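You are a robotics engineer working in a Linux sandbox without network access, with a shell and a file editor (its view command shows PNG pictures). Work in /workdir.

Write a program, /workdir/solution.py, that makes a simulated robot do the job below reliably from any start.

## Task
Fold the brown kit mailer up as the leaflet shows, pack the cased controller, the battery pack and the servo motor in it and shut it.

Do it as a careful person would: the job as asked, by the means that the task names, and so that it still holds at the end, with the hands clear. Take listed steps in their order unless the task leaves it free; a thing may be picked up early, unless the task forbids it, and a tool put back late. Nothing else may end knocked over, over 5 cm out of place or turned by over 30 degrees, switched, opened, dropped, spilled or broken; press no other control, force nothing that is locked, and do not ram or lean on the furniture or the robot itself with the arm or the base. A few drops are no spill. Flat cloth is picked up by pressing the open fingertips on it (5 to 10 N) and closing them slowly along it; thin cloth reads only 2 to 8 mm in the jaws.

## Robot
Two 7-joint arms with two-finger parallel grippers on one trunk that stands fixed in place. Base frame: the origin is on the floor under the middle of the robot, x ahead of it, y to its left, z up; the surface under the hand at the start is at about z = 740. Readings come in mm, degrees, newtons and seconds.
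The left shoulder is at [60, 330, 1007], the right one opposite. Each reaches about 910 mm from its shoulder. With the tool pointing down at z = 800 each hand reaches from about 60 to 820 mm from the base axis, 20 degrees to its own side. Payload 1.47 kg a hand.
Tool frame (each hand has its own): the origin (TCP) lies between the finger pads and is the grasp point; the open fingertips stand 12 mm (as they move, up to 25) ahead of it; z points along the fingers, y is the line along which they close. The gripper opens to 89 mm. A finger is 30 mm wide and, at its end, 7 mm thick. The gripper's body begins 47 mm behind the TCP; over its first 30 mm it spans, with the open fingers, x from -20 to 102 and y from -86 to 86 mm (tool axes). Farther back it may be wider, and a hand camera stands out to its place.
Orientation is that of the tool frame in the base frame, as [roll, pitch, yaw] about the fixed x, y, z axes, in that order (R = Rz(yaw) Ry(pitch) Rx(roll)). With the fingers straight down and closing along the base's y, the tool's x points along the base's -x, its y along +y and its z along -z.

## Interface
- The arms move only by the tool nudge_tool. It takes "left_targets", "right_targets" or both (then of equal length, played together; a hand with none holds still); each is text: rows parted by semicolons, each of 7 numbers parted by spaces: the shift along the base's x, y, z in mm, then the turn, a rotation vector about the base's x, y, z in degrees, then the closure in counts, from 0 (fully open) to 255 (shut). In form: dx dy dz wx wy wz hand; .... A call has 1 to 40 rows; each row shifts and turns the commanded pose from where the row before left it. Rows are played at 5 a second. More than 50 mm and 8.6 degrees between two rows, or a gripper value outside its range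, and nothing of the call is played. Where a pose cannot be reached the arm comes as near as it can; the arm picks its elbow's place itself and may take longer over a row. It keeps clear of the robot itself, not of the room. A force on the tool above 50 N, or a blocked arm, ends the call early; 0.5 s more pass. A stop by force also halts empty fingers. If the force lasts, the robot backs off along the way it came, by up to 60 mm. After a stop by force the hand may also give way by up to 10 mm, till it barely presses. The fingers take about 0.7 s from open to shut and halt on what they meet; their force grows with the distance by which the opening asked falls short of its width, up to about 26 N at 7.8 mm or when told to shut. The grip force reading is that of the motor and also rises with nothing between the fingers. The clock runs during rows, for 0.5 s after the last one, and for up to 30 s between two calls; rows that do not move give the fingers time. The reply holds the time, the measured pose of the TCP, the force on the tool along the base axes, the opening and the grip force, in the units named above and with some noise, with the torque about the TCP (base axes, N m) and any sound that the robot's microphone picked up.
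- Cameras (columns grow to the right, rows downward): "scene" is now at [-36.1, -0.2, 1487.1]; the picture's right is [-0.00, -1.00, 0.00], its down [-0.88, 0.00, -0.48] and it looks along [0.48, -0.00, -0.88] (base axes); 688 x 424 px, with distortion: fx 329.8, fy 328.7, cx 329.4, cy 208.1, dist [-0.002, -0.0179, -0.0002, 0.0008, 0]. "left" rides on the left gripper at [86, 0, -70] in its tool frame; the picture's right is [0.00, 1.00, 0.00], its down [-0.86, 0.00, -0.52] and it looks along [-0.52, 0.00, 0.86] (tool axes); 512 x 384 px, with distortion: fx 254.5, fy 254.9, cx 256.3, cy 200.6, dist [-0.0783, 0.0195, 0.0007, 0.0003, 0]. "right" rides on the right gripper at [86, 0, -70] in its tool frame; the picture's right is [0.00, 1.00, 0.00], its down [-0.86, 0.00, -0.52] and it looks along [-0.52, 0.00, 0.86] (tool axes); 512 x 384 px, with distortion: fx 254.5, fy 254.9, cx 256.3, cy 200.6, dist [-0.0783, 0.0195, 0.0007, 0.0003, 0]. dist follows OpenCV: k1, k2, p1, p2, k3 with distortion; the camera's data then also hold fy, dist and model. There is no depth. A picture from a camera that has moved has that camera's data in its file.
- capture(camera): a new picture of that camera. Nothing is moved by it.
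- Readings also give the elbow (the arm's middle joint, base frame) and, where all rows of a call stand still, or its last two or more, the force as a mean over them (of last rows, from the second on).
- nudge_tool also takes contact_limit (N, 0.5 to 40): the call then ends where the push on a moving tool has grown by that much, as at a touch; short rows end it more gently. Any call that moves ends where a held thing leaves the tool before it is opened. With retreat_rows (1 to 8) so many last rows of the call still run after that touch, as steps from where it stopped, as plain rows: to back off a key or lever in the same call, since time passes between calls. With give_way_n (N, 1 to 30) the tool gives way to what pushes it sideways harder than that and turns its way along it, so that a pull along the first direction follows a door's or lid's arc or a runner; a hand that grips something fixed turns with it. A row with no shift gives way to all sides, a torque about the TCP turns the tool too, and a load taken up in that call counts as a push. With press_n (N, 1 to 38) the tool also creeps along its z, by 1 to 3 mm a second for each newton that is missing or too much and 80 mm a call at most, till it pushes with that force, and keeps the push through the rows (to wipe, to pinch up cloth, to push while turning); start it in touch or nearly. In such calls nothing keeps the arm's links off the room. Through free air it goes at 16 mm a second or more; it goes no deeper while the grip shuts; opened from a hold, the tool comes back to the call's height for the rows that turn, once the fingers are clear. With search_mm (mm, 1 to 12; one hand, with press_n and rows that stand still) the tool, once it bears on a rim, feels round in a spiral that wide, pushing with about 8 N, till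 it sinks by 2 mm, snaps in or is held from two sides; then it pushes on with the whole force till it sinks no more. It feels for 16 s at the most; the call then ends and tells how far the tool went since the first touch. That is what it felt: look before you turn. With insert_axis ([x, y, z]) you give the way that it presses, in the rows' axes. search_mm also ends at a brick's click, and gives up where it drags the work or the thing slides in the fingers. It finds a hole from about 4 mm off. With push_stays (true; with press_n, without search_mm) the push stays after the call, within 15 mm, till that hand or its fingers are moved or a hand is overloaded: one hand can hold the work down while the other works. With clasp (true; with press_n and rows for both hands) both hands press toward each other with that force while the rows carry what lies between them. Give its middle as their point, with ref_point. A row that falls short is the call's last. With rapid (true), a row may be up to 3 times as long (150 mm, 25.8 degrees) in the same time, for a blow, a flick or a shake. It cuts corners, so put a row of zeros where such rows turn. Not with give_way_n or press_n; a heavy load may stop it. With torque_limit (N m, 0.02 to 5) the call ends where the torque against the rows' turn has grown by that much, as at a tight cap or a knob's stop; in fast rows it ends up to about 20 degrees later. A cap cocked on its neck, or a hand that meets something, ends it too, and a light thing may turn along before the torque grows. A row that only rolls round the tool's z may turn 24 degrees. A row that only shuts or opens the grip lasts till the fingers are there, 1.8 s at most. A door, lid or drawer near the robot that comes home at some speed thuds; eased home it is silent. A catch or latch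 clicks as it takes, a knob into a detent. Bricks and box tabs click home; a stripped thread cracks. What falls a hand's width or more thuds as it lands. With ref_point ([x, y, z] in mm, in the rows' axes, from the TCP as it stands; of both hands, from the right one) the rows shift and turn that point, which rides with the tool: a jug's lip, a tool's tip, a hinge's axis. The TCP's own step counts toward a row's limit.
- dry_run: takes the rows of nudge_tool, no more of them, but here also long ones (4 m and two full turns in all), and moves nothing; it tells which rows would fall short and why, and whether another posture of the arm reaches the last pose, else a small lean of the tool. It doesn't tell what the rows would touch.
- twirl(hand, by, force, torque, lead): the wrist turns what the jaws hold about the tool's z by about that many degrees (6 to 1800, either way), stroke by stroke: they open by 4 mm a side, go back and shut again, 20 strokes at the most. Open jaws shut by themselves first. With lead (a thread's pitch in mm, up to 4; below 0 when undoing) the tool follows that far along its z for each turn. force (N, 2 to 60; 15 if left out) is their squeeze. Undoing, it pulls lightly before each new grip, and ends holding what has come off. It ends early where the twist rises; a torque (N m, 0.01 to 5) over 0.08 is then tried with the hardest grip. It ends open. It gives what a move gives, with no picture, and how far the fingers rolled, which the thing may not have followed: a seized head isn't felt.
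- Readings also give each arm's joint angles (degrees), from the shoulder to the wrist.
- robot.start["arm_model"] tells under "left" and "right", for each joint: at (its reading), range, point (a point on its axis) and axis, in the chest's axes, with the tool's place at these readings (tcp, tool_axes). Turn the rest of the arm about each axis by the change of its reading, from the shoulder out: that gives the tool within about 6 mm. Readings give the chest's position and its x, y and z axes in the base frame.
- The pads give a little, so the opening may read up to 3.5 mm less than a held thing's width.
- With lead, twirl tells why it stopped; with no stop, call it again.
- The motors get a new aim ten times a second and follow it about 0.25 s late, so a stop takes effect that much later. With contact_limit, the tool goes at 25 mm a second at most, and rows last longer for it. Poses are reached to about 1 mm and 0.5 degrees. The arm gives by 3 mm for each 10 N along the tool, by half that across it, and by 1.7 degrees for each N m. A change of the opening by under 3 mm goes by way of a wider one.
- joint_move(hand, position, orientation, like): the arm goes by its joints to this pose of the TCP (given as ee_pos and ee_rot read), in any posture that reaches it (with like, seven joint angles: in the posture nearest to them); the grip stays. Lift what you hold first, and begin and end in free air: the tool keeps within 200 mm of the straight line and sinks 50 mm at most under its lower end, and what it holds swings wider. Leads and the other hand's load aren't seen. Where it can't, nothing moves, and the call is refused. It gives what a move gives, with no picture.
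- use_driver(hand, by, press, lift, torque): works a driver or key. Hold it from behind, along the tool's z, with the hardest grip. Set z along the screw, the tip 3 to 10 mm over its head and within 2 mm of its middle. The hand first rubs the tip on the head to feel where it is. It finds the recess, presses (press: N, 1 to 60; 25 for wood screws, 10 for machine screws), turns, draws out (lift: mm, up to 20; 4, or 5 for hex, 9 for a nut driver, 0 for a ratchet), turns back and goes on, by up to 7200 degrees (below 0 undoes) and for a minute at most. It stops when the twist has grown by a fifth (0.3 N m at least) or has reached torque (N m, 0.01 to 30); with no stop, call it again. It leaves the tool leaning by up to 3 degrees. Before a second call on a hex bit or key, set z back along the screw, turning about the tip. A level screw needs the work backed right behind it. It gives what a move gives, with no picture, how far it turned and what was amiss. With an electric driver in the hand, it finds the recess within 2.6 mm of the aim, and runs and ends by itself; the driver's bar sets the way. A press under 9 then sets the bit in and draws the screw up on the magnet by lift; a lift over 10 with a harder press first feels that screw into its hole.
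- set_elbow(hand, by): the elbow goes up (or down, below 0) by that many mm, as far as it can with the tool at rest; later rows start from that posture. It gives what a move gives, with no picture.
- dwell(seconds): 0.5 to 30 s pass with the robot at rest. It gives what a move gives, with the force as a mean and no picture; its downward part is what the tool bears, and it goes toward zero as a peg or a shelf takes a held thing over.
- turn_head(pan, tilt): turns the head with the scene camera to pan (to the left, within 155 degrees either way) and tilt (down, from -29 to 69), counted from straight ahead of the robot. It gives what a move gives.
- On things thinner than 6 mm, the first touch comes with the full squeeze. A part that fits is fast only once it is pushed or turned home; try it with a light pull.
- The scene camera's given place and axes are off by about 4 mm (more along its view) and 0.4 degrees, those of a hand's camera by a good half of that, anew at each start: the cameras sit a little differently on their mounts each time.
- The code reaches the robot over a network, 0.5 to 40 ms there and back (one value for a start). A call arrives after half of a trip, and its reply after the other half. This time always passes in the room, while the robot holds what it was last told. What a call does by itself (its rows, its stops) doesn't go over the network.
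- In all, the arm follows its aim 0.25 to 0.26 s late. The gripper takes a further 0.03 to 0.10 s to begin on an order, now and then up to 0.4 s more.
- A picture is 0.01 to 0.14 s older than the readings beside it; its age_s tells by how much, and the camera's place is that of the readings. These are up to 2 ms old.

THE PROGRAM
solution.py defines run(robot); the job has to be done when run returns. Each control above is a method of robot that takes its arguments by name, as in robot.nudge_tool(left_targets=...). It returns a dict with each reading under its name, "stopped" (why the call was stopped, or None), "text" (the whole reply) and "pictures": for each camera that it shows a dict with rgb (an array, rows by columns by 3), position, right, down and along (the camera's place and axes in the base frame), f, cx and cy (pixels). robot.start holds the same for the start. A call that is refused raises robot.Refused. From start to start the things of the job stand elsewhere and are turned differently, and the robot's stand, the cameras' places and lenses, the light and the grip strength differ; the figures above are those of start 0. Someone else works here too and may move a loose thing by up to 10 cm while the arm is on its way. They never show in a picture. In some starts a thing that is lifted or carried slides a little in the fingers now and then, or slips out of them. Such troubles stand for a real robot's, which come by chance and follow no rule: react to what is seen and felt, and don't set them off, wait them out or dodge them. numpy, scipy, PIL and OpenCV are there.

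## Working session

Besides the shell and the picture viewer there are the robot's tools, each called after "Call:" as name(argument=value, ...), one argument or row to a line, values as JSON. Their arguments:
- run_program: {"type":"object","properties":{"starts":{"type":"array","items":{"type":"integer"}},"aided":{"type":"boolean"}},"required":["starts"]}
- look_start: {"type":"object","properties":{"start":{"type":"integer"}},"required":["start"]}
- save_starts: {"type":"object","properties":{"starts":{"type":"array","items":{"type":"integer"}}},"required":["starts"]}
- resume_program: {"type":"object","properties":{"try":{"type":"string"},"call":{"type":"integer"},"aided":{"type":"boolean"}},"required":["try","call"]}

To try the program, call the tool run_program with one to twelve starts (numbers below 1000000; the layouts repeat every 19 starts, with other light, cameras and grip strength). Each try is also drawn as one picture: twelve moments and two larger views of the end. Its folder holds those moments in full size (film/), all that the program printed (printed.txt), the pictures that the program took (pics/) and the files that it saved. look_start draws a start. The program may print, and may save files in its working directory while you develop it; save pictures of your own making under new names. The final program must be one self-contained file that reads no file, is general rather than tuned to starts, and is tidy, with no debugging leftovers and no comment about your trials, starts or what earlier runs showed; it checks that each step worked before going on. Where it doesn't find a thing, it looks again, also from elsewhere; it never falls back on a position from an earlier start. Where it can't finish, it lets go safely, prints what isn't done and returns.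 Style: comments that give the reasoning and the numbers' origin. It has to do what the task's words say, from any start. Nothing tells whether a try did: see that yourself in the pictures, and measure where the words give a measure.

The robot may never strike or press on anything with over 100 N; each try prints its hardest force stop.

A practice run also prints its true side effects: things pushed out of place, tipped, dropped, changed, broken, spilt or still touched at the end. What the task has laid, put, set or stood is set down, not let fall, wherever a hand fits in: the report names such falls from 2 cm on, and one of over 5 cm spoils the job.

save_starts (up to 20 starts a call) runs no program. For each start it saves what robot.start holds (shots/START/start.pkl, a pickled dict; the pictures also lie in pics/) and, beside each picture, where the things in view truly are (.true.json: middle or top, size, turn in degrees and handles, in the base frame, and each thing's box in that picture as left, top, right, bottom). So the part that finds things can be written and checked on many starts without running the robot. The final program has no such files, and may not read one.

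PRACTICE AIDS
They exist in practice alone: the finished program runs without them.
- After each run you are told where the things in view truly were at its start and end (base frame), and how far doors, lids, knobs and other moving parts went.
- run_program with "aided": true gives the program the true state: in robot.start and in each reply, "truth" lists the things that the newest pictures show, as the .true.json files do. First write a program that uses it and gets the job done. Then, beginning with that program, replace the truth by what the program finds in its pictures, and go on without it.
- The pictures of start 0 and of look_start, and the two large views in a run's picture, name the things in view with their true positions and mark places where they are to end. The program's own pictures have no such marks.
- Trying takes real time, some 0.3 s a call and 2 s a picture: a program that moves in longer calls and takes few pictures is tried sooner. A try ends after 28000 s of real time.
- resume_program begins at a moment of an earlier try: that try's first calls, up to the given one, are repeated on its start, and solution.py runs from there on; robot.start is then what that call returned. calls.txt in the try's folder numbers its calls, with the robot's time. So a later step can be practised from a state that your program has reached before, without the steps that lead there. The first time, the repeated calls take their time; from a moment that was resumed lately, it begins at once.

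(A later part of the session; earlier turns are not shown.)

Call:
run_program(
  starts=[135,136,137,138,139,140,141,142,143,144,145,146],
)

```text
start 135: the program ran to its end; ended at 779 s after 331 calls; force stops 0; side effects: none; picture: runs/070_start135/film.png
truly, at the start (base frame, mm): brown kit mailer middle [444.0, 98.0, 741.0], turned -75.0 degrees; cased controller middle [663.0, -156.0, 749.0], turned -108.0 degrees; brown kit mailer inside top [448.0, 99.0, 743.0], turned -75.0 degrees; battery pack middle [457.0, 410.0, 748.0], turned -47.0 degrees; servo motor middle [593.0, 462.0, 750.0], turned 133.0 degrees; brown kit mailer left inner wall middle [390.0, 298.0, 741.0], turned to 0.0 degrees (shut 90.0, open 0.0); brown kit mailer left wall top middle [399.0, 264.0, 741.0], turned to 0.0 degrees (shut 90.0, open 0.0); brown kit mailer left back ear middle [496.0, 242.0, 741.0], turned to 0.0 degrees (shut 90.0, open 0.0); brown kit mailer left outer wall middle [408.0, 230.0, 741.0], turned to -0.0 degrees (shut 90.0, open 0.0); brown kit mailer left lid wing middle [584.0, 257.0, 741.0], turned to 0.0 degrees (shut 90.0, open 0.0); brown kit mailer right front ear middle [392.0, -45.0, 741.0], turned to -0.0 degrees (shut 90.0, open 0.0); brown kit mailer right outer wall middle [480.0, -33.0, 741.0], turned to -0.0 degrees (shut 90.0, open 0.0); brown kit mailer right wall top middle [489.0, -67.0, 741.0], turned to 0.0 degrees (shut 90.0, open 0.0); brown kit mailer right inner wall middle [498.0, -102.0, 741.0], turned to 0.0 degrees (shut 90.0, open 0.0); brown kit mailer front wall middle [358.0, 75.0, 741.0], turned to 0.0 degrees (shut 90.0, open 0.0); brown kit mailer left front ear middle [327.0, 196.0, 741.0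], turned to -0.0 degrees (shut 90.0, open 0.0)
truly, at the end (base frame, mm): brown kit mailer left wall top middle [430.0, 98.0, 807.0], turned to 81.5 degrees (shut 90.0, open 0.0); brown kit mailer right wall top middle [427.0, -102.0, 807.0], turned to 84.7 degrees (shut 90.0, open 0.0); brown kit mailer left lid wing middle [431.0, 90.0, 781.0], turned to 89.1 degrees (shut 90.0, open 0.0); brown kit mailer left outer wall middle [431.0, 102.0, 774.0], turned to 89.6 degrees (shut 90.0, open 0.0); brown kit mailer right lid wing middle [428.0, -94.0, 780.0], turned to 89.6 degrees (shut 90.0, open 0.0); brown kit mailer right outer wall middle [427.0, -105.0, 774.0], turned to 89.6 degrees (shut 90.0, open 0.0); brown kit mailer left inner wall middle [430.0, 94.0, 776.0], turned to 97.8 degrees (shut 90.0, open 0.0); brown kit mailer right inner wall middle [427.0, -98.0, 775.0], turned to 94.7 degrees (shut 90.0, open 0.0); brown kit mailer lid middle [429.0, -2.0, 805.0], turned to 90.9 degrees (shut 90.0, open 0.0); brown kit mailer back wall middle [484.0, -3.0, 774.0], turned to 91.2 degrees (shut 90.0, open 0.0); brown kit mailer front wall middle [372.0, -1.0, 774.0], turned to 89.1 degrees (shut 90.0, open 0.0); leaflet middle [868.0, 158.0, 873.0], turned -89.0 degrees
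truly, parts that move: brown kit mailer left inner wall turns from 90 (shut) to 0 (open) degrees: 0 at the start, 0 to 109 on the way, 97.8 at the end; brown kit mailer left wall top turns from 90 (shut) to 0 (open) degrees: 0 at the start, 0 to 98.7 on the way, 81.5 at the end; brown kit mailer left back ear turns from 90 (shut) to 0 (open) degrees: 0 at the start, -1.2 to 140.5 on the way, 89.5 at the end; brown kit mailer left outer wall turns from 90 (shut) to 0 (open) degrees: -0 at the start, -0 to 90.4 on the way, 89.6 at the end; brown kit mailer left lid wing turns from 90 (shut) to 0 (open) degrees: 0 at the start, 0 to 161.2 on the way, 89.1 at the end; brown kit mailer right front ear turns from 90 (shut) to 0 (open) degrees: -0 at the start, -22.6 to 150.2 on the way, 89.5 at the end; brown kit mailer right outer wall turns from 90 (shut) to 0 (open) degrees: -0 at the start, -0.1 to 90.4 on the way, 89.6 at the end; brown kit mailer right wall top turns from 90 (shut) to 0 (open) degrees: 0 at the start, -0.3 to 98.4 on the way, 84.7 at the end
An attempt to pack the servo motor failed: stopped in row 8 (left hand): the held thing left the tool; the commanded pose is now the measured one.
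The mailer is folded, packed and shut.

start 136: the program ran to its end; ended at 758 s after 328 calls; force stops 0; side effects: none; picture: runs/070_start136/film.png
truly, at the start (base frame, mm): brown kit mailer middle [382.0, -105.0, 741.0], turned -62.0 degrees; cased controller middle [378.0, -387.0, 749.0], turned 69.0 degrees; brown kit mailer inside top [386.0, -103.0, 743.0], turned -62.0 degrees; battery pack middle [405.0, 164.0, 748.0], turned -37.0 degrees; servo motor middle [304.0, 238.0, 750.0], turned 60.0 degrees; brown kit mailer right outer wall middle [445.0, -225.0, 741.0], turned to -0.0 degrees (shut 90.0, open 0.0); brown kit mailer right wall top middle [462.0, -257.0, 741.0], turned to 0.0 degrees (shut 90.0, open 0.0); brown kit mailer right front ear middle [363.0, -256.0, 741.0], turned to -0.0 degrees (shut 90.0, open 0.0); brown kit mailer right inner wall middle [479.0, -288.0, 741.0], turned to 0.0 degrees (shut 90.0, open 0.0); brown kit mailer right back ear middle [518.0, -175.0, 741.0], turned to 0.0 degrees (shut 90.0, open 0.0); brown kit mailer front wall middle [304.0, -146.0, 741.0], turned to 0.0 degrees (shut 90.0, open 0.0); brown kit mailer left back ear middle [402.0, 47.0, 741.0], turned to 0.0 degrees (shut 90.0, open 0.0); brown kit mailer back wall middle [461.0, -63.0, 741.0], turned to -0.0 degrees (shut 90.0, open 0.0); brown kit mailer left inner wall middle [286.0, 78.0, 741.0], turned to 0.0 degrees (shut 90.0, open 0.0); brown kit mailer left wall top middle [302.0, 47.0, 741.0], turned to 0.0 degrees (shut 90.0, open 0.0); brown kit mailer left outer wall middle [319.0, 15.0, 741.0], turned to -0.0 degrees (shut 90.0, open 0.0)
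truly, at the end (base frame, mm): brown kit mailer left wall top middle [417.0, 101.0, 807.0], turned to 82.7 degrees (shut 90.0, open 0.0); brown kit mailer right wall top middle [414.0, -99.0, 807.0], turned to 80.9 degrees (shut 90.0, open 0.0); brown kit mailer left outer wall middle [417.0, 104.0, 774.0], turned to 89.6 degrees (shut 90.0, open 0.0); brown kit mailer right outer wall middle [414.0, -103.0, 774.0], turned to 89.6 degrees (shut 90.0, open 0.0); brown kit mailer right lid wing middle [415.0, -91.0, 780.0], turned to 89.1 degrees (shut 90.0, open 0.0); brown kit mailer left lid wing middle [418.0, 93.0, 780.0], turned to 89.2 degrees (shut 90.0, open 0.0); brown kit mailer right inner wall middle [414.0, -95.0, 776.0], turned to 98.4 degrees (shut 90.0, open 0.0); brown kit mailer left inner wall middle [417.0, 97.0, 775.0], turned to 96.6 degrees (shut 90.0, open 0.0); brown kit mailer lid middle [416.0, 1.0, 804.0], turned to 91.2 degrees (shut 90.0, open 0.0); brown kit mailer back wall middle [471.0, 0.0, 774.0], turned to 91.2 degrees (shut 90.0, open 0.0); brown kit mailer front wall middle [359.0, 2.0, 774.0], turned to 89.2 degrees (shut 90.0, open 0.0); leaflet middle [775.0, -58.0, 873.0], turned -87.0 degrees
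truly, parts that move: brown kit mailer right outer wall turns from 90 (shut) to 0 (open) degrees: -0 at the start, -0 to 90.4 on the way, 89.6 at the end; brown kit mailer right wall top turns from 90 (shut) to 0 (open) degrees: 0 at the start, -0.3 to 90 on the way, 80.9 at the end; brown kit mailer right front ear turns from 90 (shut) to 0 (open) degrees: -0 at the start, -22.7 to 144.9 on the way, 89.5 at the end; brown kit mailer right inner wall turns from 90 (shut) to 0 (open) degrees: 0 at the start, 0 to 111 on the way, 98.4 at the end; brown kit mailer right back ear turns from 90 (shut) to 0 (open) degrees: 0 at the start, -7.1 to 142.9 on the way, 89.5 at the end; brown kit mailer front wall turns from 90 (shut) to 0 (open) degrees: 0 at the start, -0.7 to 146.5 on the way, 89.2 at the end; brown kit mailer left back ear turns from 90 (shut) to 0 (open) degrees: 0 at the start, -1.3 to 141 on the way, 89.5 at the end; brown kit mailer back wall turns from 90 (shut) to 0 (open) degrees: -0 at the start, -0 to 139.5 on the way, 91.2 at the end
The mailer is folded, packed and shut.

start 137: the program ran to its end; ended at 804 s after 350 calls; force stops 0; side effects: none; picture: runs/070_start137/film.png
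truly, at the start (base frame, mm): brown kit mailer middle [370.0, -93.0, 741.0], turned -84.0 degrees; cased controller middle [609.0, -283.0, 749.0], turned 131.0 degrees; brown kit mailer inside top [374.0, -93.0, 743.0], turned -84.0 degrees; battery pack middle [473.0, 210.0, 748.0], turned 20.0 degrees; servo motor middle [570.0, 176.0, 750.0], turned -122.0 degrees; brown kit mailer left inner wall middle [346.0, 112.0, 741.0], turned to 0.0 degrees (shut 90.0, open 0.0); brown kit mailer left back ear middle [442.0, 41.0, 741.0], turned to 0.0 degrees (shut 90.0, open 0.0); brown kit mailer left wall top middle [350.0, 77.0, 741.0], turned to 0.0 degrees (shut 90.0, open 0.0); brown kit mailer right outer wall middle [385.0, -228.0, 741.0], turned to -0.0 degrees (shut 90.0, open 0.0); brown kit mailer left outer wall middle [354.0, 42.0, 741.0], turned to -0.0 degrees (shut 90.0, open 0.0); brown kit mailer left lid wing middle [532.0, 42.0, 741.0], turned to 0.0 degrees (shut 90.0, open 0.0); brown kit mailer right wall top middle [389.0, -264.0, 741.0], turned to 0.0 degrees (shut 90.0, open 0.0); brown kit mailer right back ear middle [471.0, -208.0, 741.0], turned to 0.0 degrees (shut 90.0, open 0.0); brown kit mailer right inner wall middle [393.0, -299.0, 741.0], turned to 0.0 degrees (shut 90.0, open 0.0); brown kit mailer right front ear middle [297.0, -227.0, 741.0], turned to -0.0 degrees (shut 90.0, open 0.0); brown kit mailer back wall middle [458.0, -83.0, 741.0], turned to -0.0 degrees (shut 90.0, open 0.0)
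truly, at the end (base frame, mm): brown kit mailer right wall top middle [421.0, -101.0, 807.0], turned to 81.2 degrees (shut 90.0, open 0.0); brown kit mailer left wall top middle [425.0, 99.0, 807.0], turned to 81.5 degrees (shut 90.0, open 0.0); brown kit mailer right lid wing middle [422.0, -94.0, 780.0], turned to 89.1 degrees (shut 90.0, open 0.0); brown kit mailer right outer wall middle [420.0, -105.0, 774.0], turned to 89.6 degrees (shut 90.0, open 0.0); brown kit mailer right inner wall middle [421.0, -98.0, 776.0], turned to 98.1 degrees (shut 90.0, open 0.0); brown kit mailer left outer wall middle [425.0, 102.0, 774.0], turned to 89.6 degrees (shut 90.0, open 0.0); brown kit mailer left lid wing middle [426.0, 91.0, 780.0], turned to 89.1 degrees (shut 90.0, open 0.0); brown kit mailer left inner wall middle [425.0, 95.0, 776.0], turned to 97.8 degrees (shut 90.0, open 0.0); brown kit mailer lid middle [423.0, -1.0, 804.0], turned to 91.2 degrees (shut 90.0, open 0.0); brown kit mailer back wall middle [478.0, -2.0, 774.0], turned to 91.2 degrees (shut 90.0, open 0.0); brown kit mailer front wall middle [366.0, 0.0, 774.0], turned to 89.2 degrees (shut 90.0, open 0.0); leaflet middle [834.0, -148.0, 873.0], turned -93.0 degrees
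truly, parts that move: brown kit mailer left inner wall turns from 90 (shut) to 0 (open) degrees: 0 at the start, 0 to 108.5 on the way, 97.8 at the end; brown kit mailer left back ear turns from 90 (shut) to 0 (open) degrees: 0 at the start, -1.1 to 140.6 on the way, 89.5 at the end; brown kit mailer left wall top turns from 90 (shut) to 0 (open) degrees: 0 at the start, 0 to 99 on the way, 81.5 at the end; brown kit mailer right outer wall turns from 90 (shut) to 0 (open) degrees: -0 at the start, -0 to 90.4 on the way, 89.6 at the end; brown kit mailer left outer wall turns from 90 (shut) to 0 (open) degrees: -0 at the start, -0 to 90.4 on the way, 89.6 at the end; brown kit mailer left lid wing turns from 90 (shut) to 0 (open) degrees: 0 at the start, -0.1 to 157.1 on the way, 89.1 at the end; brown kit mailer right wall top turns from 90 (shut) to 0 (open) degrees: 0 at the start, -0.3 to 97.9 on the way, 81.2 at the end; brown kit mailer right back ear turns from 90 (shut) to 0 (open) degrees: 0 at the start, -9.2 to 141.4 on the way, 89.5 at the end
The mailer is folded, packed and shut.

start 138: the program ran to its end; ended at 785 s after 333 calls; force stops 0; side effects: none; picture: runs/070_start138/film.png
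truly, at the start (base frame, mm): brown kit mailer middle [448.0, 43.0, 741.0], turned -107.0 degrees; cased controller middle [507.0, -214.0, 749.0], turned 175.0 degrees; brown kit mailer inside top [452.0, 41.0, 743.0], turned -107.0 degrees; battery pack middle [567.0, 345.0, 748.0], turned -13.0 degrees; servo motor middle [730.0, 190.0, 750.0], turned -4.0 degrees; brown kit mailer left inner wall middle [510.0, 240.0, 741.0], turned to 0.0 degrees (shut 90.0, open 0.0); brown kit mailer left wall top middle [500.0, 207.0, 741.0], turned to 0.0 degrees (shut 90.0, open 0.0); brown kit mailer left outer wall middle [489.0, 172.0, 741.0], turned to -0.0 degrees (shut 90.0, open 0.0); brown kit mailer left back ear middle [569.0, 136.0, 741.0], turned to 0.0 degrees (shut 90.0, open 0.0); brown kit mailer left front ear middle [402.0, 188.0, 741.0], turned to -0.0 degrees (shut 90.0, open 0.0); brown kit mailer right outer wall middle [408.0, -87.0, 741.0], turned to -0.0 degrees (shut 90.0, open 0.0); brown kit mailer right wall top middle [397.0, -121.0, 741.0], turned to 0.0 degrees (shut 90.0, open 0.0); brown kit mailer right front ear middle [327.0, -50.0, 741.0], turned to -0.0 degrees (shut 90.0, open 0.0); brown kit mailer right inner wall middle [386.0, -155.0, 741.0], turned to 0.0 degrees (shut 90.0, open 0.0); brown kit mailer left lid wing middle [652.0, 100.0, 741.0], turned to 0.0 degrees (shut 90.0, open 0.0); brown kit mailer right back ear middle [495.0, -103.0, 741.0], turned to 0.0 degrees (shut 90.0, open 0.0)
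truly, at the end (base frame, mm): brown kit mailer left wall top middle [429.0, 101.0, 807.0], turned to 81.8 degrees (shut 90.0, open 0.0); brown kit mailer right wall top middle [426.0, -100.0, 807.0], turned to 80.4 degrees (shut 90.0, open 0.0); brown kit mailer left outer wall middle [429.0, 104.0, 774.0], turned to 89.6 degrees (shut 90.0, open 0.0); brown kit mailer left lid wing middle [430.0, 93.0, 780.0], turned to 89.1 degrees (shut 90.0, open 0.0); brown kit mailer right outer wall middle [426.0, -103.0, 774.0], turned to 89.6 degrees (shut 90.0, open 0.0); brown kit mailer right lid wing middle [427.0, -92.0, 780.0], turned to 89.1 degrees (shut 90.0, open 0.0); brown kit mailer left inner wall middle [428.0, 97.0, 775.0], turned to 97.5 degrees (shut 90.0, open 0.0); brown kit mailer right inner wall middle [426.0, -96.0, 776.0], turned to 98.9 degrees (shut 90.0, open 0.0); brown kit mailer lid middle [427.0, 0.0, 804.0], turned to 91.2 degrees (shut 90.0, open 0.0); brown kit mailer back wall middle [483.0, 0.0, 774.0], turned to 91.2 degrees (shut 90.0, open 0.0); brown kit mailer front wall middle [370.0, 1.0, 774.0], turned to 88.2 degrees (shut 90.0, open 0.0)
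truly, parts that move: brown kit mailer left inner wall turns from 90 (shut) to 0 (open) degrees: 0 at the start, 0 to 109.3 on the way, 97.5 at the end; brown kit mailer left wall top turns from 90 (shut) to 0 (open) degrees: 0 at the start, -0.3 to 98.7 on the way, 81.8 at the end; brown kit mailer left outer wall turns from 90 (shut) to 0 (open) degrees: -0 at the start, -0.1 to 90.4 on the way, 89.6 at the end; brown kit mailer left back ear turns from 90 (shut) to 0 (open) degrees: 0 at the start, -9.1 to 141.5 on the way, 89.5 at the end; brown kit mailer left front ear turns from 90 (shut) to 0 (open) degrees: -0 at the start, -22.2 to 146.9 on the way, 89.5 at the end; brown kit mailer right outer wall turns from 90 (shut) to 0 (open) degrees: -0 at the start, -0.1 to 90.4 on the way, 89.6 at the end; brown kit mailer right wall top turns from 90 (shut) to 0 (open) degrees: 0 at the start, 0 to 93.6 on the way, 80.4 at the end; brown kit mailer right front ear turns from 90 (shut) to 0 (open) degrees: -0 at the start, -22.2 to 148.1 on the way, 89.5 at the end
An attempt to clear the work place failed: stopped in row 11 (left hand): the held thing left the tool; the commanded pose is now the measured one.
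The mailer is folded, packed and shut.

start 139: the program ran to its end; ended at 765 s after 325 calls; force stops 0; side effects: none; picture: runs/070_start139/film.png
truly, at the start (base frame, mm): brown kit mailer middle [390.0, -20.0, 741.0], turned -79.0 degrees; cased controller middle [445.0, -531.0, 749.0], turned 175.0 degrees; brown kit mailer inside top [394.0, -19.0, 743.0], turned -79.0 degrees; battery pack middle [462.0, 192.0, 748.0], turned -21.0 degrees; servo motor middle [574.0, 224.0, 750.0], turned 110.0 degrees; brown kit mailer right inner wall middle [429.0, -223.0, 741.0], turned to 0.0 degrees (shut 90.0, open 0.0); brown kit mailer right wall top middle [422.0, -189.0, 741.0], turned to 0.0 degrees (shut 90.0, open 0.0); brown kit mailer right outer wall middle [416.0, -154.0, 741.0], turned to -0.0 degrees (shut 90.0, open 0.0); brown kit mailer right back ear middle [500.0, -127.0, 741.0], turned to 0.0 degrees (shut 90.0, open 0.0); brown kit mailer left back ear middle [453.0, 119.0, 741.0], turned to 0.0 degrees (shut 90.0, open 0.0); brown kit mailer right front ear middle [327.0, -159.0, 741.0], turned to -0.0 degrees (shut 90.0, open 0.0); brown kit mailer left wall top middle [358.0, 149.0, 741.0], turned to 0.0 degrees (shut 90.0, open 0.0); brown kit mailer left outer wall middle [365.0, 114.0, 741.0], turned to -0.0 degrees (shut 90.0, open 0.0); brown kit mailer left inner wall middle [352.0, 184.0, 741.0], turned to 0.0 degrees (shut 90.0, open 0.0); brown kit mailer right lid wing middle [585.0, -101.0, 741.0], turned to 0.0 degrees (shut 90.0, open 0.0); brown kit mailer left lid wing middle [542.0, 127.0, 741.0], turned to 0.0 degrees (shut 90.0, open 0.0)
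truly, at the end (base frame, mm): brown kit mailer right wall top middle [426.0, -99.0, 807.0], turned to 81.2 degrees (shut 90.0, open 0.0); brown kit mailer left wall top middle [430.0, 101.0, 807.0], turned to 82.3 degrees (shut 90.0, open 0.0); brown kit mailer right outer wall middle [426.0, -102.0, 774.0], turned to 89.6 degrees (shut 90.0, open 0.0); brown kit mailer right lid wing middle [427.0, -91.0, 780.0], turned to 89.9 degrees (shut 90.0, open 0.0); brown kit mailer left outer wall middle [430.0, 105.0, 774.0], turned to 89.6 degrees (shut 90.0, open 0.0); brown kit mailer left lid wing middle [431.0, 93.0, 780.0], turned to 89.1 degrees (shut 90.0, open 0.0); brown kit mailer right inner wall middle [426.0, -95.0, 776.0], turned to 98.1 degrees (shut 90.0, open 0.0); brown kit mailer left inner wall middle [429.0, 97.0, 775.0], turned to 97.0 degrees (shut 90.0, open 0.0); brown kit mailer lid middle [428.0, 1.0, 804.0], turned to 91.2 degrees (shut 90.0, open 0.0); brown kit mailer back wall middle [484.0, 0.0, 774.0], turned to 91.2 degrees (shut 90.0, open 0.0); brown kit mailer front wall middle [371.0, 2.0, 774.0], turned to 89.2 degrees (shut 90.0, open 0.0); leaflet middle [815.0, -18.0, 873.0], turned -86.0 degrees
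truly, parts that move: brown kit mailer right inner wall turns from 90 (shut) to 0 (open) degrees: 0 at the start, 0 to 109.8 on the way, 98.1 at the end; brown kit mailer right wall top turns from 90 (shut) to 0 (open) degrees: 0 at the start, -0.3 to 90.5 on the way, 81.2 at the end; brown kit mailer right outer wall turns from 90 (shut) to 0 (open) degrees: -0 at the start, -0 to 90.3 on the way, 89.6 at the end; brown kit mailer right back ear turns from 90 (shut) to 0 (open) degrees: 0 at the start, -9.1 to 139.1 on the way, 89.5 at the end; brown kit mailer left back ear turns from 90 (shut) to 0 (open) degrees: 0 at the start, -9.1 to 141.8 on the way, 89.5 at the end; brown kit mailer right front ear turns from 90 (shut) to 0 (open) degrees: -0 at the start, -22.5 to 146 on the way, 89.5 at the end; brown kit mailer left wall top turns from 90 (shut) to 0 (open) degrees: 0 at the start, 0 to 98.5 on the way, 82.3 at the end; brown kit mailer left outer wall turns from 90 (shut) to 0 (open) degrees: -0 at the start, -0 to 90.4 on the way, 89.6 at the end
The mailer is folded, packed and shut.

start 140: the program ran to its end; ended at 764 s after 326 calls; force stops 0; side effects: none; picture: runs/070_start140/film.png
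truly, at the start (base frame, mm): brown kit mailer middle [438.0, 65.0, 741.0], turned -101.0 degrees; cased controller middle [336.0, -272.0, 749.0], turned -2.0 degrees; brown kit mailer inside top [442.0, 64.0, 743.0], turned -101.0 degrees; battery pack middle [576.0, 412.0, 748.0], turned -126.0 degrees; servo motor middle [629.0, 313.0, 750.0], turned -18.0 degrees; brown kit mailer right wall top middle [406.0, -104.0, 741.0], turned to 0.0 degrees (shut 90.0, open 0.0); brown kit mailer right inner wall middle [400.0, -138.0, 741.0], turned to 0.0 degrees (shut 90.0, open 0.0); brown kit mailer right outer wall middle [413.0, -68.0, 741.0], turned to -0.0 degrees (shut 90.0, open 0.0); brown kit mailer right back ear middle [501.0, -74.0, 741.0], turned to 0.0 degrees (shut 90.0, open 0.0); brown kit mailer left inner wall middle [477.0, 269.0, 741.0], turned to 0.0 degrees (shut 90.0, open 0.0); brown kit mailer left wall top middle [471.0, 234.0, 741.0], turned to 0.0 degrees (shut 90.0, open 0.0); brown kit mailer left outer wall middle [464.0, 199.0, 741.0], turned to -0.0 degrees (shut 90.0, open 0.0); brown kit mailer right front ear middle [329.0, -41.0, 741.0], turned to -0.0 degrees (shut 90.0, open 0.0); brown kit mailer right lid wing middle [590.0, -82.0, 741.0], turned to 0.0 degrees (shut 90.0, open 0.0); brown kit mailer left front ear middle [376.0, 204.0, 741.0], turned to -0.0 degrees (shut 90.0, open 0.0); brown kit mailer left back ear middle [548.0, 172.0, 741.0], turned to 0.0 degrees (shut 90.0, open 0.0)
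truly, at the end (base frame, mm): brown kit mailer left wall top middle [428.0, 98.0, 807.0], turned to 83.1 degrees (shut 90.0, open 0.0); brown kit mailer right wall top middle [423.0, -103.0, 807.0], turned to 81.1 degrees (shut 90.0, open 0.0); brown kit mailer left outer wall middle [428.0, 101.0, 774.0], turned to 89.6 degrees (shut 90.0, open 0.0); brown kit mailer left lid wing middle [429.0, 90.0, 780.0], turned to 89.1 degrees (shut 90.0, open 0.0); brown kit mailer right outer wall middle [423.0, -106.0, 774.0], turned to 89.6 degrees (shut 90.0, open 0.0); brown kit mailer right lid wing middle [424.0, -95.0, 780.0], turned to 89.4 degrees (shut 90.0, open 0.0); brown kit mailer left inner wall middle [428.0, 94.0, 775.0], turned to 96.2 degrees (shut 90.0, open 0.0); brown kit mailer right inner wall middle [423.0, -99.0, 776.0], turned to 98.2 degrees (shut 90.0, open 0.0); brown kit mailer lid middle [425.0, -2.0, 804.0], turned to 91.2 degrees (shut 90.0, open 0.0); brown kit mailer back wall middle [481.0, -4.0, 774.0], turned to 91.2 degrees (shut 90.0, open 0.0); brown kit mailer front wall middle [368.0, -1.0, 774.0], turned to 89.1 degrees (shut 90.0, open 0.0); leaflet middle [837.0, 80.0, 873.0], turned -91.0 degrees
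truly, parts that move: brown kit mailer right wall top turns from 90 (shut) to 0 (open) degrees: 0 at the start, 0 to 90 on the way, 81.1 at the end; brown kit mailer right inner wall turns from 90 (shut) to 0 (open) degrees: 0 at the start, 0 to 110.8 on the way, 98.2 at the end; brown kit mailer right outer wall turns from 90 (shut) to 0 (open) degrees: -0 at the start, -0 to 90.4 on the way, 89.6 at the end; brown kit mailer right back ear turns from 90 (shut) to 0 (open) degrees: 0 at the start, -1.1 to 141.4 on the way, 89.5 at the end; brown kit mailer left inner wall turns from 90 (shut) to 0 (open) degrees: 0 at the start, 0 to 110.3 on the way, 96.2 at the end; brown kit mailer left wall top turns from 90 (shut) to 0 (open) degrees: 0 at the start, -0.4 to 98.1 on the way, 83.1 at the end; brown kit mailer left outer wall turns from 90 (shut) to 0 (open) degrees: -0 at the start, -0.1 to 90.4 on the way, 89.6 at the end; brown kit mailer right front ear turns from 90 (shut) to 0 (open) degrees: -0 at the start, -21.4 to 146.2 on the way, 89.5 at the end
The mailer is folded, packed and shut.

start 141: the program ran to its end; ended at 758 s after 327 calls; force stops 0; side effects: none; picture: runs/070_start141/film.png
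truly, at the start (base frame, mm): brown kit mailer middle [436.0, -46.0, 741.0], turned -54.0 degrees; cased controller middle [428.0, -451.0, 749.0], turned 21.0 degrees; brown kit mailer inside top [439.0, -44.0, 743.0], turned -54.0 degrees; battery pack middle [569.0, 313.0, 748.0], turned 2.0 degrees; servo motor middle [482.0, 287.0, 750.0], turned -45.0 degrees; brown kit mailer left back ear middle [435.0, 106.0, 741.0], turned to 0.0 degrees (shut 90.0, open 0.0); brown kit mailer left lid wing middle [512.0, 151.0, 741.0], turned to 0.0 degrees (shut 90.0, open 0.0); brown kit mailer left wall top middle [336.0, 93.0, 741.0], turned to 0.0 degrees (shut 90.0, open 0.0); brown kit mailer left outer wall middle [357.0, 64.0, 741.0], turned to -0.0 degrees (shut 90.0, open 0.0); brown kit mailer left inner wall middle [315.0, 122.0, 741.0], turned to 0.0 degrees (shut 90.0, open 0.0); brown kit mailer back wall middle [509.0, 5.0, 741.0], turned to -0.0 degrees (shut 90.0, open 0.0); brown kit mailer lid middle [580.0, 56.0, 741.0], turned to -0.0 degrees (shut 90.0, open 0.0); brown kit mailer right front ear middle [437.0, -199.0, 741.0], turned to -0.0 degrees (shut 90.0, open 0.0); brown kit mailer left front ear middle [292.0, 4.0, 741.0], turned to -0.0 degrees (shut 90.0, open 0.0); brown kit mailer tuck flap middle [648.0, 105.0, 741.0], turned to -0.0 degrees (shut 90.0, open 0.0); brown kit mailer right outer wall middle [515.0, -157.0, 741.0], turned to -0.0 degrees (shut 90.0, open 0.0)
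truly, at the end (base frame, mm): brown kit mailer right wall top middle [425.0, -101.0, 807.0], turned to 82.8 degrees (shut 90.0, open 0.0); brown kit mailer left wall top middle [421.0, 100.0, 807.0], turned to 81.1 degrees (shut 90.0, open 0.0); brown kit mailer right outer wall middle [425.0, -104.0, 774.0], turned to 89.6 degrees (shut 90.0, open 0.0); brown kit mailer right lid wing middle [426.0, -93.0, 780.0], turned to 89.8 degrees (shut 90.0, open 0.0); brown kit mailer right inner wall middle [425.0, -97.0, 775.0], turned to 96.6 degrees (shut 90.0, open 0.0); brown kit mailer left outer wall middle [421.0, 103.0, 774.0], turned to 89.6 degrees (shut 90.0, open 0.0); brown kit mailer left lid wing middle [422.0, 92.0, 780.0], turned to 89.1 degrees (shut 90.0, open 0.0); brown kit mailer left inner wall middle [421.0, 96.0, 776.0], turned to 98.2 degrees (shut 90.0, open 0.0); brown kit mailer lid middle [423.0, -1.0, 804.0], turned to 91.2 degrees (shut 90.0, open 0.0); brown kit mailer back wall middle [479.0, 1.0, 774.0], turned to 91.2 degrees (shut 90.0, open 0.0); brown kit mailer front wall middle [366.0, -2.0, 774.0], turned to 89.2 degrees (shut 90.0, open 0.0); leaflet middle [829.0, -25.0, 873.0], turned -96.0 degrees
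truly, parts that move: brown kit mailer left back ear turns from 90 (shut) to 0 (open) degrees: 0 at the start, -1.1 to 143.4 on the way, 89.5 at the end; brown kit mailer left lid wing turns from 90 (shut) to 0 (open) degrees: 0 at the start, 0 to 161 on the way, 89.1 at the end; brown kit mailer left wall top turns from 90 (shut) to 0 (open) degrees: 0 at the start, 0 to 99 on the way, 81.1 at the end; brown kit mailer left outer wall turns from 90 (shut) to 0 (open) degrees: -0 at the start, -0 to 90.4 on the way, 89.6 at the end; brown kit mailer left inner wall turns from 90 (shut) to 0 (open) degrees: 0 at the start, 0 to 110.9 on the way, 98.2 at the end; brown kit mailer back wall turns from 90 (shut) to 0 (open) degrees: -0 at the start, -0 to 140.4 on the way, 91.2 at the end; brown kit mailer lid turns from 90 (shut) to 0 (open) degrees: -0 at the start, -1.9 to 91.2 on the way, 91.2 at the end; brown kit mailer right front ear turns from 90 (shut) to 0 (open) degrees: -0 at the start, -25.1 to 147.4 on the way, 89.5 at the end
The mailer is folded, packed and shut.

start 142: the program ran to its end; ended at 758 s after 330 calls; force stops 0; side effects: none; picture: runs/070_start142/film.png
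truly, at the start (base frame, mm): brown kit mailer middle [327.0, -52.0, 741.0], turned -98.0 degrees; cased controller middle [381.0, -355.0, 749.0], turned -111.0 degrees; brown kit mailer inside top [331.0, -53.0, 743.0], turned -98.0 degrees; battery pack middle [459.0, 218.0, 748.0], turned -111.0 degrees; servo motor middle [489.0, 339.0, 750.0], turned 135.0 degrees; brown kit mailer left inner wall middle [356.0, 153.0, 741.0], turned to 0.0 degrees (shut 90.0, open 0.0); brown kit mailer left wall top middle [351.0, 118.0, 741.0], turned to 0.0 degrees (shut 90.0, open 0.0); brown kit mailer left back ear middle [431.0, 59.0, 741.0], turned to 0.0 degrees (shut 90.0, open 0.0); brown kit mailer left outer wall middle [346.0, 82.0, 741.0], turned to -0.0 degrees (shut 90.0, open 0.0); brown kit mailer left lid wing middle [518.0, 38.0, 741.0], turned to 0.0 degrees (shut 90.0, open 0.0); brown kit mailer right back ear middle [396.0, -188.0, 741.0], turned to 0.0 degrees (shut 90.0, open 0.0); brown kit mailer right lid wing middle [485.0, -192.0, 741.0], turned to 0.0 degrees (shut 90.0, open 0.0); brown kit mailer back wall middle [415.0, -65.0, 741.0], turned to -0.0 degrees (shut 90.0, open 0.0); brown kit mailer right outer wall middle [308.0, -187.0, 741.0], turned to -0.0 degrees (shut 90.0, open 0.0); brown kit mailer lid middle [501.0, -77.0, 741.0], turned to -0.0 degrees (shut 90.0, open 0.0); brown kit mailer right wall top middle [303.0, -222.0, 741.0], turned to 0.0 degrees (shut 90.0, open 0.0)
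truly, at the end (base frame, mm): brown kit mailer right wall top middle [421.0, -103.0, 807.0], turned to 81.1 degrees (shut 90.0, open 0.0); brown kit mailer left wall top middle [421.0, 97.0, 807.0], turned to 80.8 degrees (shut 90.0, open 0.0); brown kit mailer right lid wing middle [421.0, -95.0, 781.0], turned to 89.4 degrees (shut 90.0, open 0.0); brown kit mailer right outer wall middle [421.0, -106.0, 774.0], turned to 89.6 degrees (shut 90.0, open 0.0); brown kit mailer left lid wing middle [422.0, 90.0, 781.0], turned to 89.1 degrees (shut 90.0, open 0.0); brown kit mailer left outer wall middle [421.0, 101.0, 774.0], turned to 89.6 degrees (shut 90.0, open 0.0); brown kit mailer right inner wall middle [421.0, -99.0, 776.0], turned to 98.1 degrees (shut 90.0, open 0.0); brown kit mailer left inner wall middle [421.0, 94.0, 776.0], turned to 98.5 degrees (shut 90.0, open 0.0); brown kit mailer lid middle [421.0, -3.0, 805.0], turned to 90.4 degrees (shut 90.0, open 0.0); brown kit mailer back wall middle [477.0, -3.0, 774.0], turned to 91.2 degrees (shut 90.0, open 0.0); brown kit mailer front wall middle [364.0, -3.0, 774.0], turned to 88.6 degrees (shut 90.0, open 0.0); leaflet middle [765.0, -121.0, 873.0], turned -100.0 degrees
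truly, parts that move: brown kit mailer left inner wall turns from 90 (shut) to 0 (open) degrees: 0 at the start, 0 to 108.9 on the way, 98.5 at the end; brown kit mailer left wall top turns from 90 (shut) to 0 (open) degrees: 0 at the start, -0.3 to 98.2 on the way, 80.8 at the end; brown kit mailer left back ear turns from 90 (shut) to 0 (open) degrees: 0 at the start, -11.5 to 143.3 on the way, 89.5 at the end; brown kit mailer left outer wall turns from 90 (shut) to 0 (open) degrees: -0 at the start, -0 to 90.4 on the way, 89.6 at the end; brown kit mailer left lid wing turns from 90 (shut) to 0 (open) degrees: 0 at the start, -0.1 to 157.3 on the way, 89.1 at the end; brown kit mailer right back ear turns from 90 (shut) to 0 (open) degrees: 0 at the start, -1 to 140.9 on the way, 89.5 at the end; brown kit mailer right lid wing turns from 90 (shut) to 0 (open) degrees: 0 at the start, -0.2 to 158.4 on the way, 89.4 at the end; brown kit mailer back wall turns from 90 (shut) to 0 (open) degrees: -0 at the start, -0 to 141.6 on the way, 91.2 at the end
An attempt to clear the work place failed: stopped in row 4 (left hand): the held thing left the tool; the commanded pose is now the measured one.
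The mailer is folded, packed and shut.

start 143: the program ran to its end; ended at 758 s after 324 calls; force stops 0; side effects: none; picture: runs/070_start143/film.png
truly, at the start (base frame, mm): brown kit mailer middle [358.0, 37.0, 741.0], turned -61.0 degrees; cased controller middle [415.0, -284.0, 749.0], turned -52.0 degrees; brown kit mailer inside top [362.0, 39.0, 743.0], turned -61.0 degrees; battery pack middle [422.0, 346.0, 748.0], turned -71.0 degrees; servo motor middle [318.0, 326.0, 750.0], turned 54.0 degrees; brown kit mailer right back ear middle [495.0, -30.0, 741.0], turned to 0.0 degrees (shut 90.0, open 0.0); brown kit mailer right outer wall middle [424.0, -82.0, 741.0], turned to -0.0 degrees (shut 90.0, open 0.0); brown kit mailer right wall top middle [441.0, -113.0, 741.0], turned to 0.0 degrees (shut 90.0, open 0.0); brown kit mailer right inner wall middle [458.0, -144.0, 741.0], turned to 0.0 degrees (shut 90.0, open 0.0); brown kit mailer back wall middle [437.0, 80.0, 741.0], turned to -0.0 degrees (shut 90.0, open 0.0); brown kit mailer right lid wing middle [569.0, 21.0, 741.0], turned to 0.0 degrees (shut 90.0, open 0.0); brown kit mailer right front ear middle [342.0, -115.0, 741.0], turned to -0.0 degrees (shut 90.0, open 0.0); brown kit mailer lid middle [513.0, 122.0, 741.0], turned to -0.0 degrees (shut 90.0, open 0.0); brown kit mailer front wall middle [281.0, -6.0, 741.0], turned to 0.0 degrees (shut 90.0, open 0.0); brown kit mailer left back ear middle [375.0, 189.0, 741.0], turned to 0.0 degrees (shut 90.0, open 0.0); brown kit mailer left lid wing middle [457.0, 224.0, 741.0], turned to 0.0 degrees (shut 90.0, open 0.0)
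truly, at the end (base frame, mm): brown kit mailer right wall top middle [417.0, -103.0, 807.0], turned to 81.7 degrees (shut 90.0, open 0.0); brown kit mailer left wall top middle [421.0, 98.0, 807.0], turned to 80.7 degrees (shut 90.0, open 0.0); brown kit mailer left lid wing middle [422.0, 90.0, 781.0], turned to 89.1 degrees (shut 90.0, open 0.0); brown kit mailer right outer wall middle [417.0, -106.0, 774.0], turned to 89.6 degrees (shut 90.0, open 0.0); brown kit mailer left outer wall middle [421.0, 101.0, 774.0], turned to 89.6 degrees (shut 90.0, open 0.0); brown kit mailer right inner wall middle [417.0, -99.0, 776.0], turned to 97.6 degrees (shut 90.0, open 0.0); brown kit mailer left inner wall middle [421.0, 94.0, 776.0], turned to 98.6 degrees (shut 90.0, open 0.0); brown kit mailer lid middle [419.0, -3.0, 805.0], turned to 90.5 degrees (shut 90.0, open 0.0); brown kit mailer back wall middle [475.0, -4.0, 774.0], turned to 91.2 degrees (shut 90.0, open 0.0); brown kit mailer front wall middle [362.0, -1.0, 774.0], turned to 89.1 degrees (shut 90.0, open 0.0); leaflet middle [795.0, 59.0, 873.0], turned -88.0 degrees
truly, parts that move: brown kit mailer right back ear turns from 90 (shut) to 0 (open) degrees: 0 at the start, -10.8 to 144.7 on the way, 89.5 at the end; brown kit mailer right outer wall turns from 90 (shut) to 0 (open) degrees: -0 at the start, -0.3 to 90.4 on the way, 89.6 at the end; brown kit mailer right wall top turns from 90 (shut) to 0 (open) degrees: 0 at the start, -0.4 to 90.6 on the way, 81.7 at the end; brown kit mailer right inner wall turns from 90 (shut) to 0 (open) degrees: 0 at the start, 0 to 111.3 on the way, 97.6 at the end; brown kit mailer back wall turns from 90 (shut) to 0 (open) degrees: -0 at the start, -0 to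 141.2 on the way, 91.2 at the end; brown kit mailer right lid wing turns from 90 (shut) to 0 (open) degrees: 0 at the start, -0.6 to 156.9 on the way, 89.1 at the end; brown kit mailer right front ear turns from 90 (shut) to 0 (open) degrees: -0 at the start, -23.2 to 146.4 on the way, 89.5 at the end; brown kit mailer lid turns from 90 (shut) to 0 (open) degrees: -0 at the start, -2.7 to 90.5 on the way, 90.5 at the end
The mailer is folded, packed and shut.

start 144: the program ran to its end; ended at 793 s after 345 calls; force stops 0; side effects: none; picture: runs/070_start144/film.png
truly, at the start (base frame, mm): brown kit mailer middle [482.0, -14.0, 741.0], turned -133.0 degrees; cased controller middle [489.0, -306.0, 749.0], turned -115.0 degrees; brown kit mailer inside top [485.0, -17.0, 743.0], turned -133.0 degrees; battery pack middle [672.0, 344.0, 748.0], turned 48.0 degrees; servo motor middle [369.0, 240.0, 750.0], turned -122.0 degrees; brown kit mailer left front ear middle [503.0, 137.0, 741.0], turned to -0.0 degrees (shut 90.0, open 0.0); brown kit mailer right back ear middle [461.0, -165.0, 741.0], turned to 0.0 degrees (shut 90.0, open 0.0); brown kit mailer right outer wall middle [389.0, -114.0, 741.0], turned to -0.0 degrees (shut 90.0, open 0.0); brown kit mailer right wall top middle [365.0, -140.0, 741.0], turned to 0.0 degrees (shut 90.0, open 0.0); brown kit mailer back wall middle [547.0, -75.0, 741.0], turned to -0.0 degrees (shut 90.0, open 0.0); brown kit mailer right inner wall middle [341.0, -166.0, 741.0], turned to 0.0 degrees (shut 90.0, open 0.0); brown kit mailer left inner wall middle [623.0, 138.0, 741.0], turned to 0.0 degrees (shut 90.0, open 0.0); brown kit mailer right lid wing middle [532.0, -219.0,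 741.0], turned to 0.0 degrees (shut 90.0, open 0.0); brown kit mailer left wall top middle [599.0, 112.0, 741.0], turned to 0.0 degrees (shut 90.0, open 0.0); brown kit mailer right front ear middle [332.0, -46.0, 741.0], turned to -0.0 degrees (shut 90.0, open 0.0); brown kit mailer left outer wall middle [574.0, 85.0, 741.0], turned to -0.0 degrees (shut 90.0, open 0.0)
truly, at the end (base frame, mm): brown kit mailer right wall top middle [418.0, -101.0, 807.0], turned to 81.8 degrees (shut 90.0, open 0.0); brown kit mailer left wall top middle [423.0, 99.0, 807.0], turned to 82.4 degrees (shut 90.0, open 0.0); brown kit mailer right outer wall middle [418.0, -104.0, 774.0], turned to 89.6 degrees (shut 90.0, open 0.0); brown kit mailer right lid wing middle [419.0, -93.0, 780.0], turned to 89.5 degrees (shut 90.0, open 0.0); brown kit mailer left outer wall middle [423.0, 103.0, 774.0], turned to 89.6 degrees (shut 90.0, open 0.0); brown kit mailer left lid wing middle [423.0, 92.0, 780.0], turned to 89.1 degrees (shut 90.0, open 0.0); brown kit mailer right inner wall middle [418.0, -97.0, 775.0], turned to 97.5 degrees (shut 90.0, open 0.0); brown kit mailer left inner wall middle [422.0, 96.0, 775.0], turned to 96.9 degrees (shut 90.0, open 0.0); brown kit mailer lid middle [420.0, -1.0, 804.0], turned to 91.2 degrees (shut 90.0, open 0.0); brown kit mailer back wall middle [476.0, -2.0, 774.0], turned to 91.2 degrees (shut 90.0, open 0.0); brown kit mailer front wall middle [363.0, 1.0, 774.0], turned to 89.1 degrees (shut 90.0, open 0.0)
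truly, parts that move: brown kit mailer left front ear turns from 90 (shut) to 0 (open) degrees: -0 at the start, -22.4 to 149.2 on the way, 89.5 at the end; brown kit mailer right back ear turns from 90 (shut) to 0 (open) degrees: 0 at the start, -1.2 to 143.1 on the way, 89.5 at the end; brown kit mailer right outer wall turns from 90 (shut) to 0 (open) degrees: -0 at the start, -0 to 90.4 on the way, 89.6 at the end; brown kit mailer right wall top turns from 90 (shut) to 0 (open) degrees: 0 at the start, 0 to 94.9 on the way, 81.8 at the end; brown kit mailer back wall turns from 90 (shut) to 0 (open) degrees: -0 at the start, -0 to 139.7 on the way, 91.2 at the end; brown kit mailer right inner wall turns from 90 (shut) to 0 (open) degrees: 0 at the start, 0 to 111.3 on the way, 97.5 at the end; brown kit mailer left inner wall turns from 90 (shut) to 0 (open) degrees: 0 at the start, 0 to 110.5 on the way, 96.9 at the end; brown kit mailer right lid wing turns from 90 (shut) to 0 (open) degrees: 0 at the start, -0.2 to 158.9 on the way, 89.5 at the end
The mailer is folded, packed and shut.

start 145: the program ran to its end; ended at 760 s after 323 calls; force stops 0; side effects: none; picture: runs/070_start145/film.png
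truly, at the start (base frame, mm): brown kit mailer middle [418.0, -117.0, 741.0], turned -79.0 degrees; cased controller middle [360.0, -392.0, 749.0], turned 35.0 degrees; brown kit mailer inside top [422.0, -116.0, 743.0], turned -79.0 degrees; battery pack middle [457.0, 275.0, 748.0], turned -53.0 degrees; servo motor middle [543.0, 129.0, 750.0], turned 158.0 degrees; brown kit mailer right outer wall middle [444.0, -250.0, 741.0], turned to -0.0 degrees (shut 90.0, open 0.0); brown kit mailer right wall top middle [451.0, -285.0, 741.0], turned to 0.0 degrees (shut 90.0, open 0.0); brown kit mailer right back ear middle [528.0, -223.0, 741.0], turned to 0.0 degrees (shut 90.0, open 0.0); brown kit mailer left inner wall middle [378.0, 86.0, 741.0], turned to 0.0 degrees (shut 90.0, open 0.0); brown kit mailer right front ear middle [356.0, -256.0, 741.0], turned to -0.0 degrees (shut 90.0, open 0.0); brown kit mailer right inner wall middle [458.0, -320.0, 741.0], turned to 0.0 degrees (shut 90.0, open 0.0); brown kit mailer left wall top middle [385.0, 52.0, 741.0], turned to 0.0 degrees (shut 90.0, open 0.0); brown kit mailer left back ear middle [480.0, 23.0, 741.0], turned to 0.0 degrees (shut 90.0, open 0.0); brown kit mailer back wall middle [505.0, -100.0, 741.0], turned to -0.0 degrees (shut 90.0, open 0.0); brown kit mailer left outer wall middle [392.0, 17.0, 741.0], turned to -0.0 degrees (shut 90.0, open 0.0); brown kit mailer front wall middle [331.0, -134.0, 741.0], turned to 0.0 degrees (shut 90.0, open 0.0)
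truly, at the end (base frame, mm): brown kit mailer middle [427.0, 1.0, 741.0], turned -91.0 degrees; brown kit mailer left wall top middle [428.0, 101.0, 807.0], turned to 84.8 degrees (shut 90.0, open 0.0); brown kit mailer right wall top middle [426.0, -99.0, 807.0], turned to 81.8 degrees (shut 90.0, open 0.0); brown kit mailer left outer wall middle [429.0, 105.0, 774.0], turned to 89.6 degrees (shut 90.0, open 0.0); brown kit mailer left lid wing middle [430.0, 94.0, 780.0], turned to 89.1 degrees (shut 90.0, open 0.0); brown kit mailer right outer wall middle [426.0, -102.0, 774.0], turned to 89.6 degrees (shut 90.0, open 0.0); brown kit mailer right lid wing middle [428.0, -91.0, 780.0], turned to 89.1 degrees (shut 90.0, open 0.0); brown kit mailer left inner wall middle [428.0, 98.0, 775.0], turned to 94.6 degrees (shut 90.0, open 0.0); brown kit mailer right inner wall middle [426.0, -95.0, 776.0], turned to 97.5 degrees (shut 90.0, open 0.0); brown kit mailer lid middle [428.0, 1.0, 804.0], turned to 91.2 degrees (shut 90.0, open 0.0); brown kit mailer back wall middle [483.0, 1.0, 774.0], turned to 91.2 degrees (shut 90.0, open 0.0); brown kit mailer front wall middle [370.0, 2.0, 774.0], turned to 89.2 degrees (shut 90.0, open 0.0); leaflet middle [825.0, 10.0, 873.0], turned -94.0 degrees
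truly, parts that move: brown kit mailer right outer wall turns from 90 (shut) to 0 (open) degrees: -0 at the start, -0 to 90.4 on the way, 89.6 at the end; brown kit mailer right wall top turns from 90 (shut) to 0 (open) degrees: 0 at the start, -0.3 to 91.1 on the way, 81.8 at the end; brown kit mailer right back ear turns from 90 (shut) to 0 (open) degrees: 0 at the start, -10.3 to 140.5 on the way, 89.5 at the end; brown kit mailer left inner wall turns from 90 (shut) to 0 (open) degrees: 0 at the start, 0 to 108.9 on the way, 94.6 at the end; brown kit mailer right front ear turns from 90 (shut) to 0 (open) degrees: -0 at the start, -22.7 to 147.6 on the way, 89.5 at the end; brown kit mailer right inner wall turns from 90 (shut) to 0 (open) degrees: 0 at the start, 0 to 110.9 on the way, 97.5 at the end; brown kit mailer left wall top turns from 90 (shut) to 0 (open) degrees: 0 at the start, 0 to 99.2 on the way, 84.8 at the end; brown kit mailer left back ear turns from 90 (shut) to 0 (open) degrees: 0 at the start, -1.1 to 142.2 on the way, 89.5 at the end
The mailer is folded, packed and shut.

start 146: the program ran to its end; ended at 759 s after 328 calls; force stops 0; side effects: none; picture: runs/070_start146/film.png
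truly, at the start (base frame, mm): brown kit mailer middle [431.0, 148.0, 741.0], turned -114.0 degrees; cased controller middle [354.0, -233.0, 749.0], turned -44.0 degrees; brown kit mailer inside top [435.0, 147.0, 743.0], turned -114.0 degrees; battery pack middle [567.0, 425.0, 748.0], turned -60.0 degrees; servo motor middle [406.0, 396.0, 750.0], turned 119.0 degrees; brown kit mailer right back ear middle [459.0, -2.0, 741.0], turned to 0.0 degrees (shut 90.0, open 0.0); brown kit mailer right outer wall middle [375.0, 24.0, 741.0], turned to -0.0 degrees (shut 90.0, open 0.0); brown kit mailer right lid wing middle [544.0, -30.0, 741.0], turned to 0.0 degrees (shut 90.0, open 0.0); brown kit mailer right wall top middle [360.0, -8.0, 741.0], turned to 0.0 degrees (shut 90.0, open 0.0); brown kit mailer back wall middle [512.0, 111.0, 741.0], turned to -0.0 degrees (shut 90.0, open 0.0); brown kit mailer right inner wall middle [345.0, -40.0, 741.0], turned to 0.0 degrees (shut 90.0, open 0.0); brown kit mailer lid middle [592.0, 75.0, 741.0], turned to -0.0 degrees (shut 90.0, open 0.0); brown kit mailer left inner wall middle [516.0, 337.0, 741.0], turned to 0.0 degrees (shut 90.0, open 0.0); brown kit mailer left wall top middle [502.0, 305.0, 741.0], turned to 0.0 degrees (shut 90.0, open 0.0); brown kit mailer right front ear middle [299.0, 71.0, 741.0], turned to -0.0 degrees (shut 90.0, open 0.0); brown kit mailer left outer wall middle [487.0, 272.0, 741.0], turned to -0.0 degrees (shut 90.0, open 0.0)
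truly, at the end (base frame, mm): brown kit mailer left wall top middle [427.0, 99.0, 807.0], turned to 84.1 degrees (shut 90.0, open 0.0); brown kit mailer right wall top middle [423.0, -101.0, 807.0], turned to 81.0 degrees (shut 90.0, open 0.0); brown kit mailer left outer wall middle [427.0, 102.0, 774.0], turned to 89.6 degrees (shut 90.0, open 0.0); brown kit mailer left lid wing middle [428.0, 91.0, 780.0], turned to 89.1 degrees (shut 90.0, open 0.0); brown kit mailer right outer wall middle [423.0, -105.0, 774.0], turned to 89.6 degrees (shut 90.0, open 0.0); brown kit mailer right lid wing middle [425.0, -94.0, 780.0], turned to 89.3 degrees (shut 90.0, open 0.0); brown kit mailer left inner wall middle [427.0, 95.0, 775.0], turned to 95.3 degrees (shut 90.0, open 0.0); brown kit mailer right inner wall middle [423.0, -98.0, 776.0], turned to 98.3 degrees (shut 90.0, open 0.0); brown kit mailer lid middle [425.0, -1.0, 804.0], turned to 91.2 degrees (shut 90.0, open 0.0); brown kit mailer back wall middle [481.0, -2.0, 774.0], turned to 91.2 degrees (shut 90.0, open 0.0); brown kit mailer front wall middle [368.0, 0.0, 774.0], turned to 89.2 degrees (shut 90.0, open 0.0); leaflet middle [819.0, 68.0, 873.0], turned -95.0 degrees
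truly, parts that move: brown kit mailer right back ear turns from 90 (shut) to 0 (open) degrees: 0 at the start, -1.4 to 143.4 on the way, 89.5 at the end; brown kit mailer right outer wall turns from 90 (shut) to 0 (open) degrees: -0 at the start, -0 to 90.4 on the way, 89.6 at the end; brown kit mailer right lid wing turns from 90 (shut) to 0 (open) degrees: 0 at the start, -0.5 to 158.2 on the way, 89.3 at the end; brown kit mailer right wall top turns from 90 (shut) to 0 (open) degrees: 0 at the start, 0 to 93.2 on the way, 81 at the end; brown kit mailer back wall turns from 90 (shut) to 0 (open) degrees: -0 at the start, -0 to 141.3 on the way, 91.2 at the end; brown kit mailer right inner wall turns from 90 (shut) to 0 (open) degrees: 0 at the start, 0 to 110.7 on the way, 98.3 at the end; brown kit mailer lid turns from 90 (shut) to 0 (open) degrees: -0 at the start, -3.3 to 91.2 on the way, 91.2 at the end; brown kit mailer left inner wall turns from 90 (shut) to 0 (open) degrees: 0 at the start, 0 to 109.2 on the way, 95.3 at the end
The mailer is folded, packed and shut.
```

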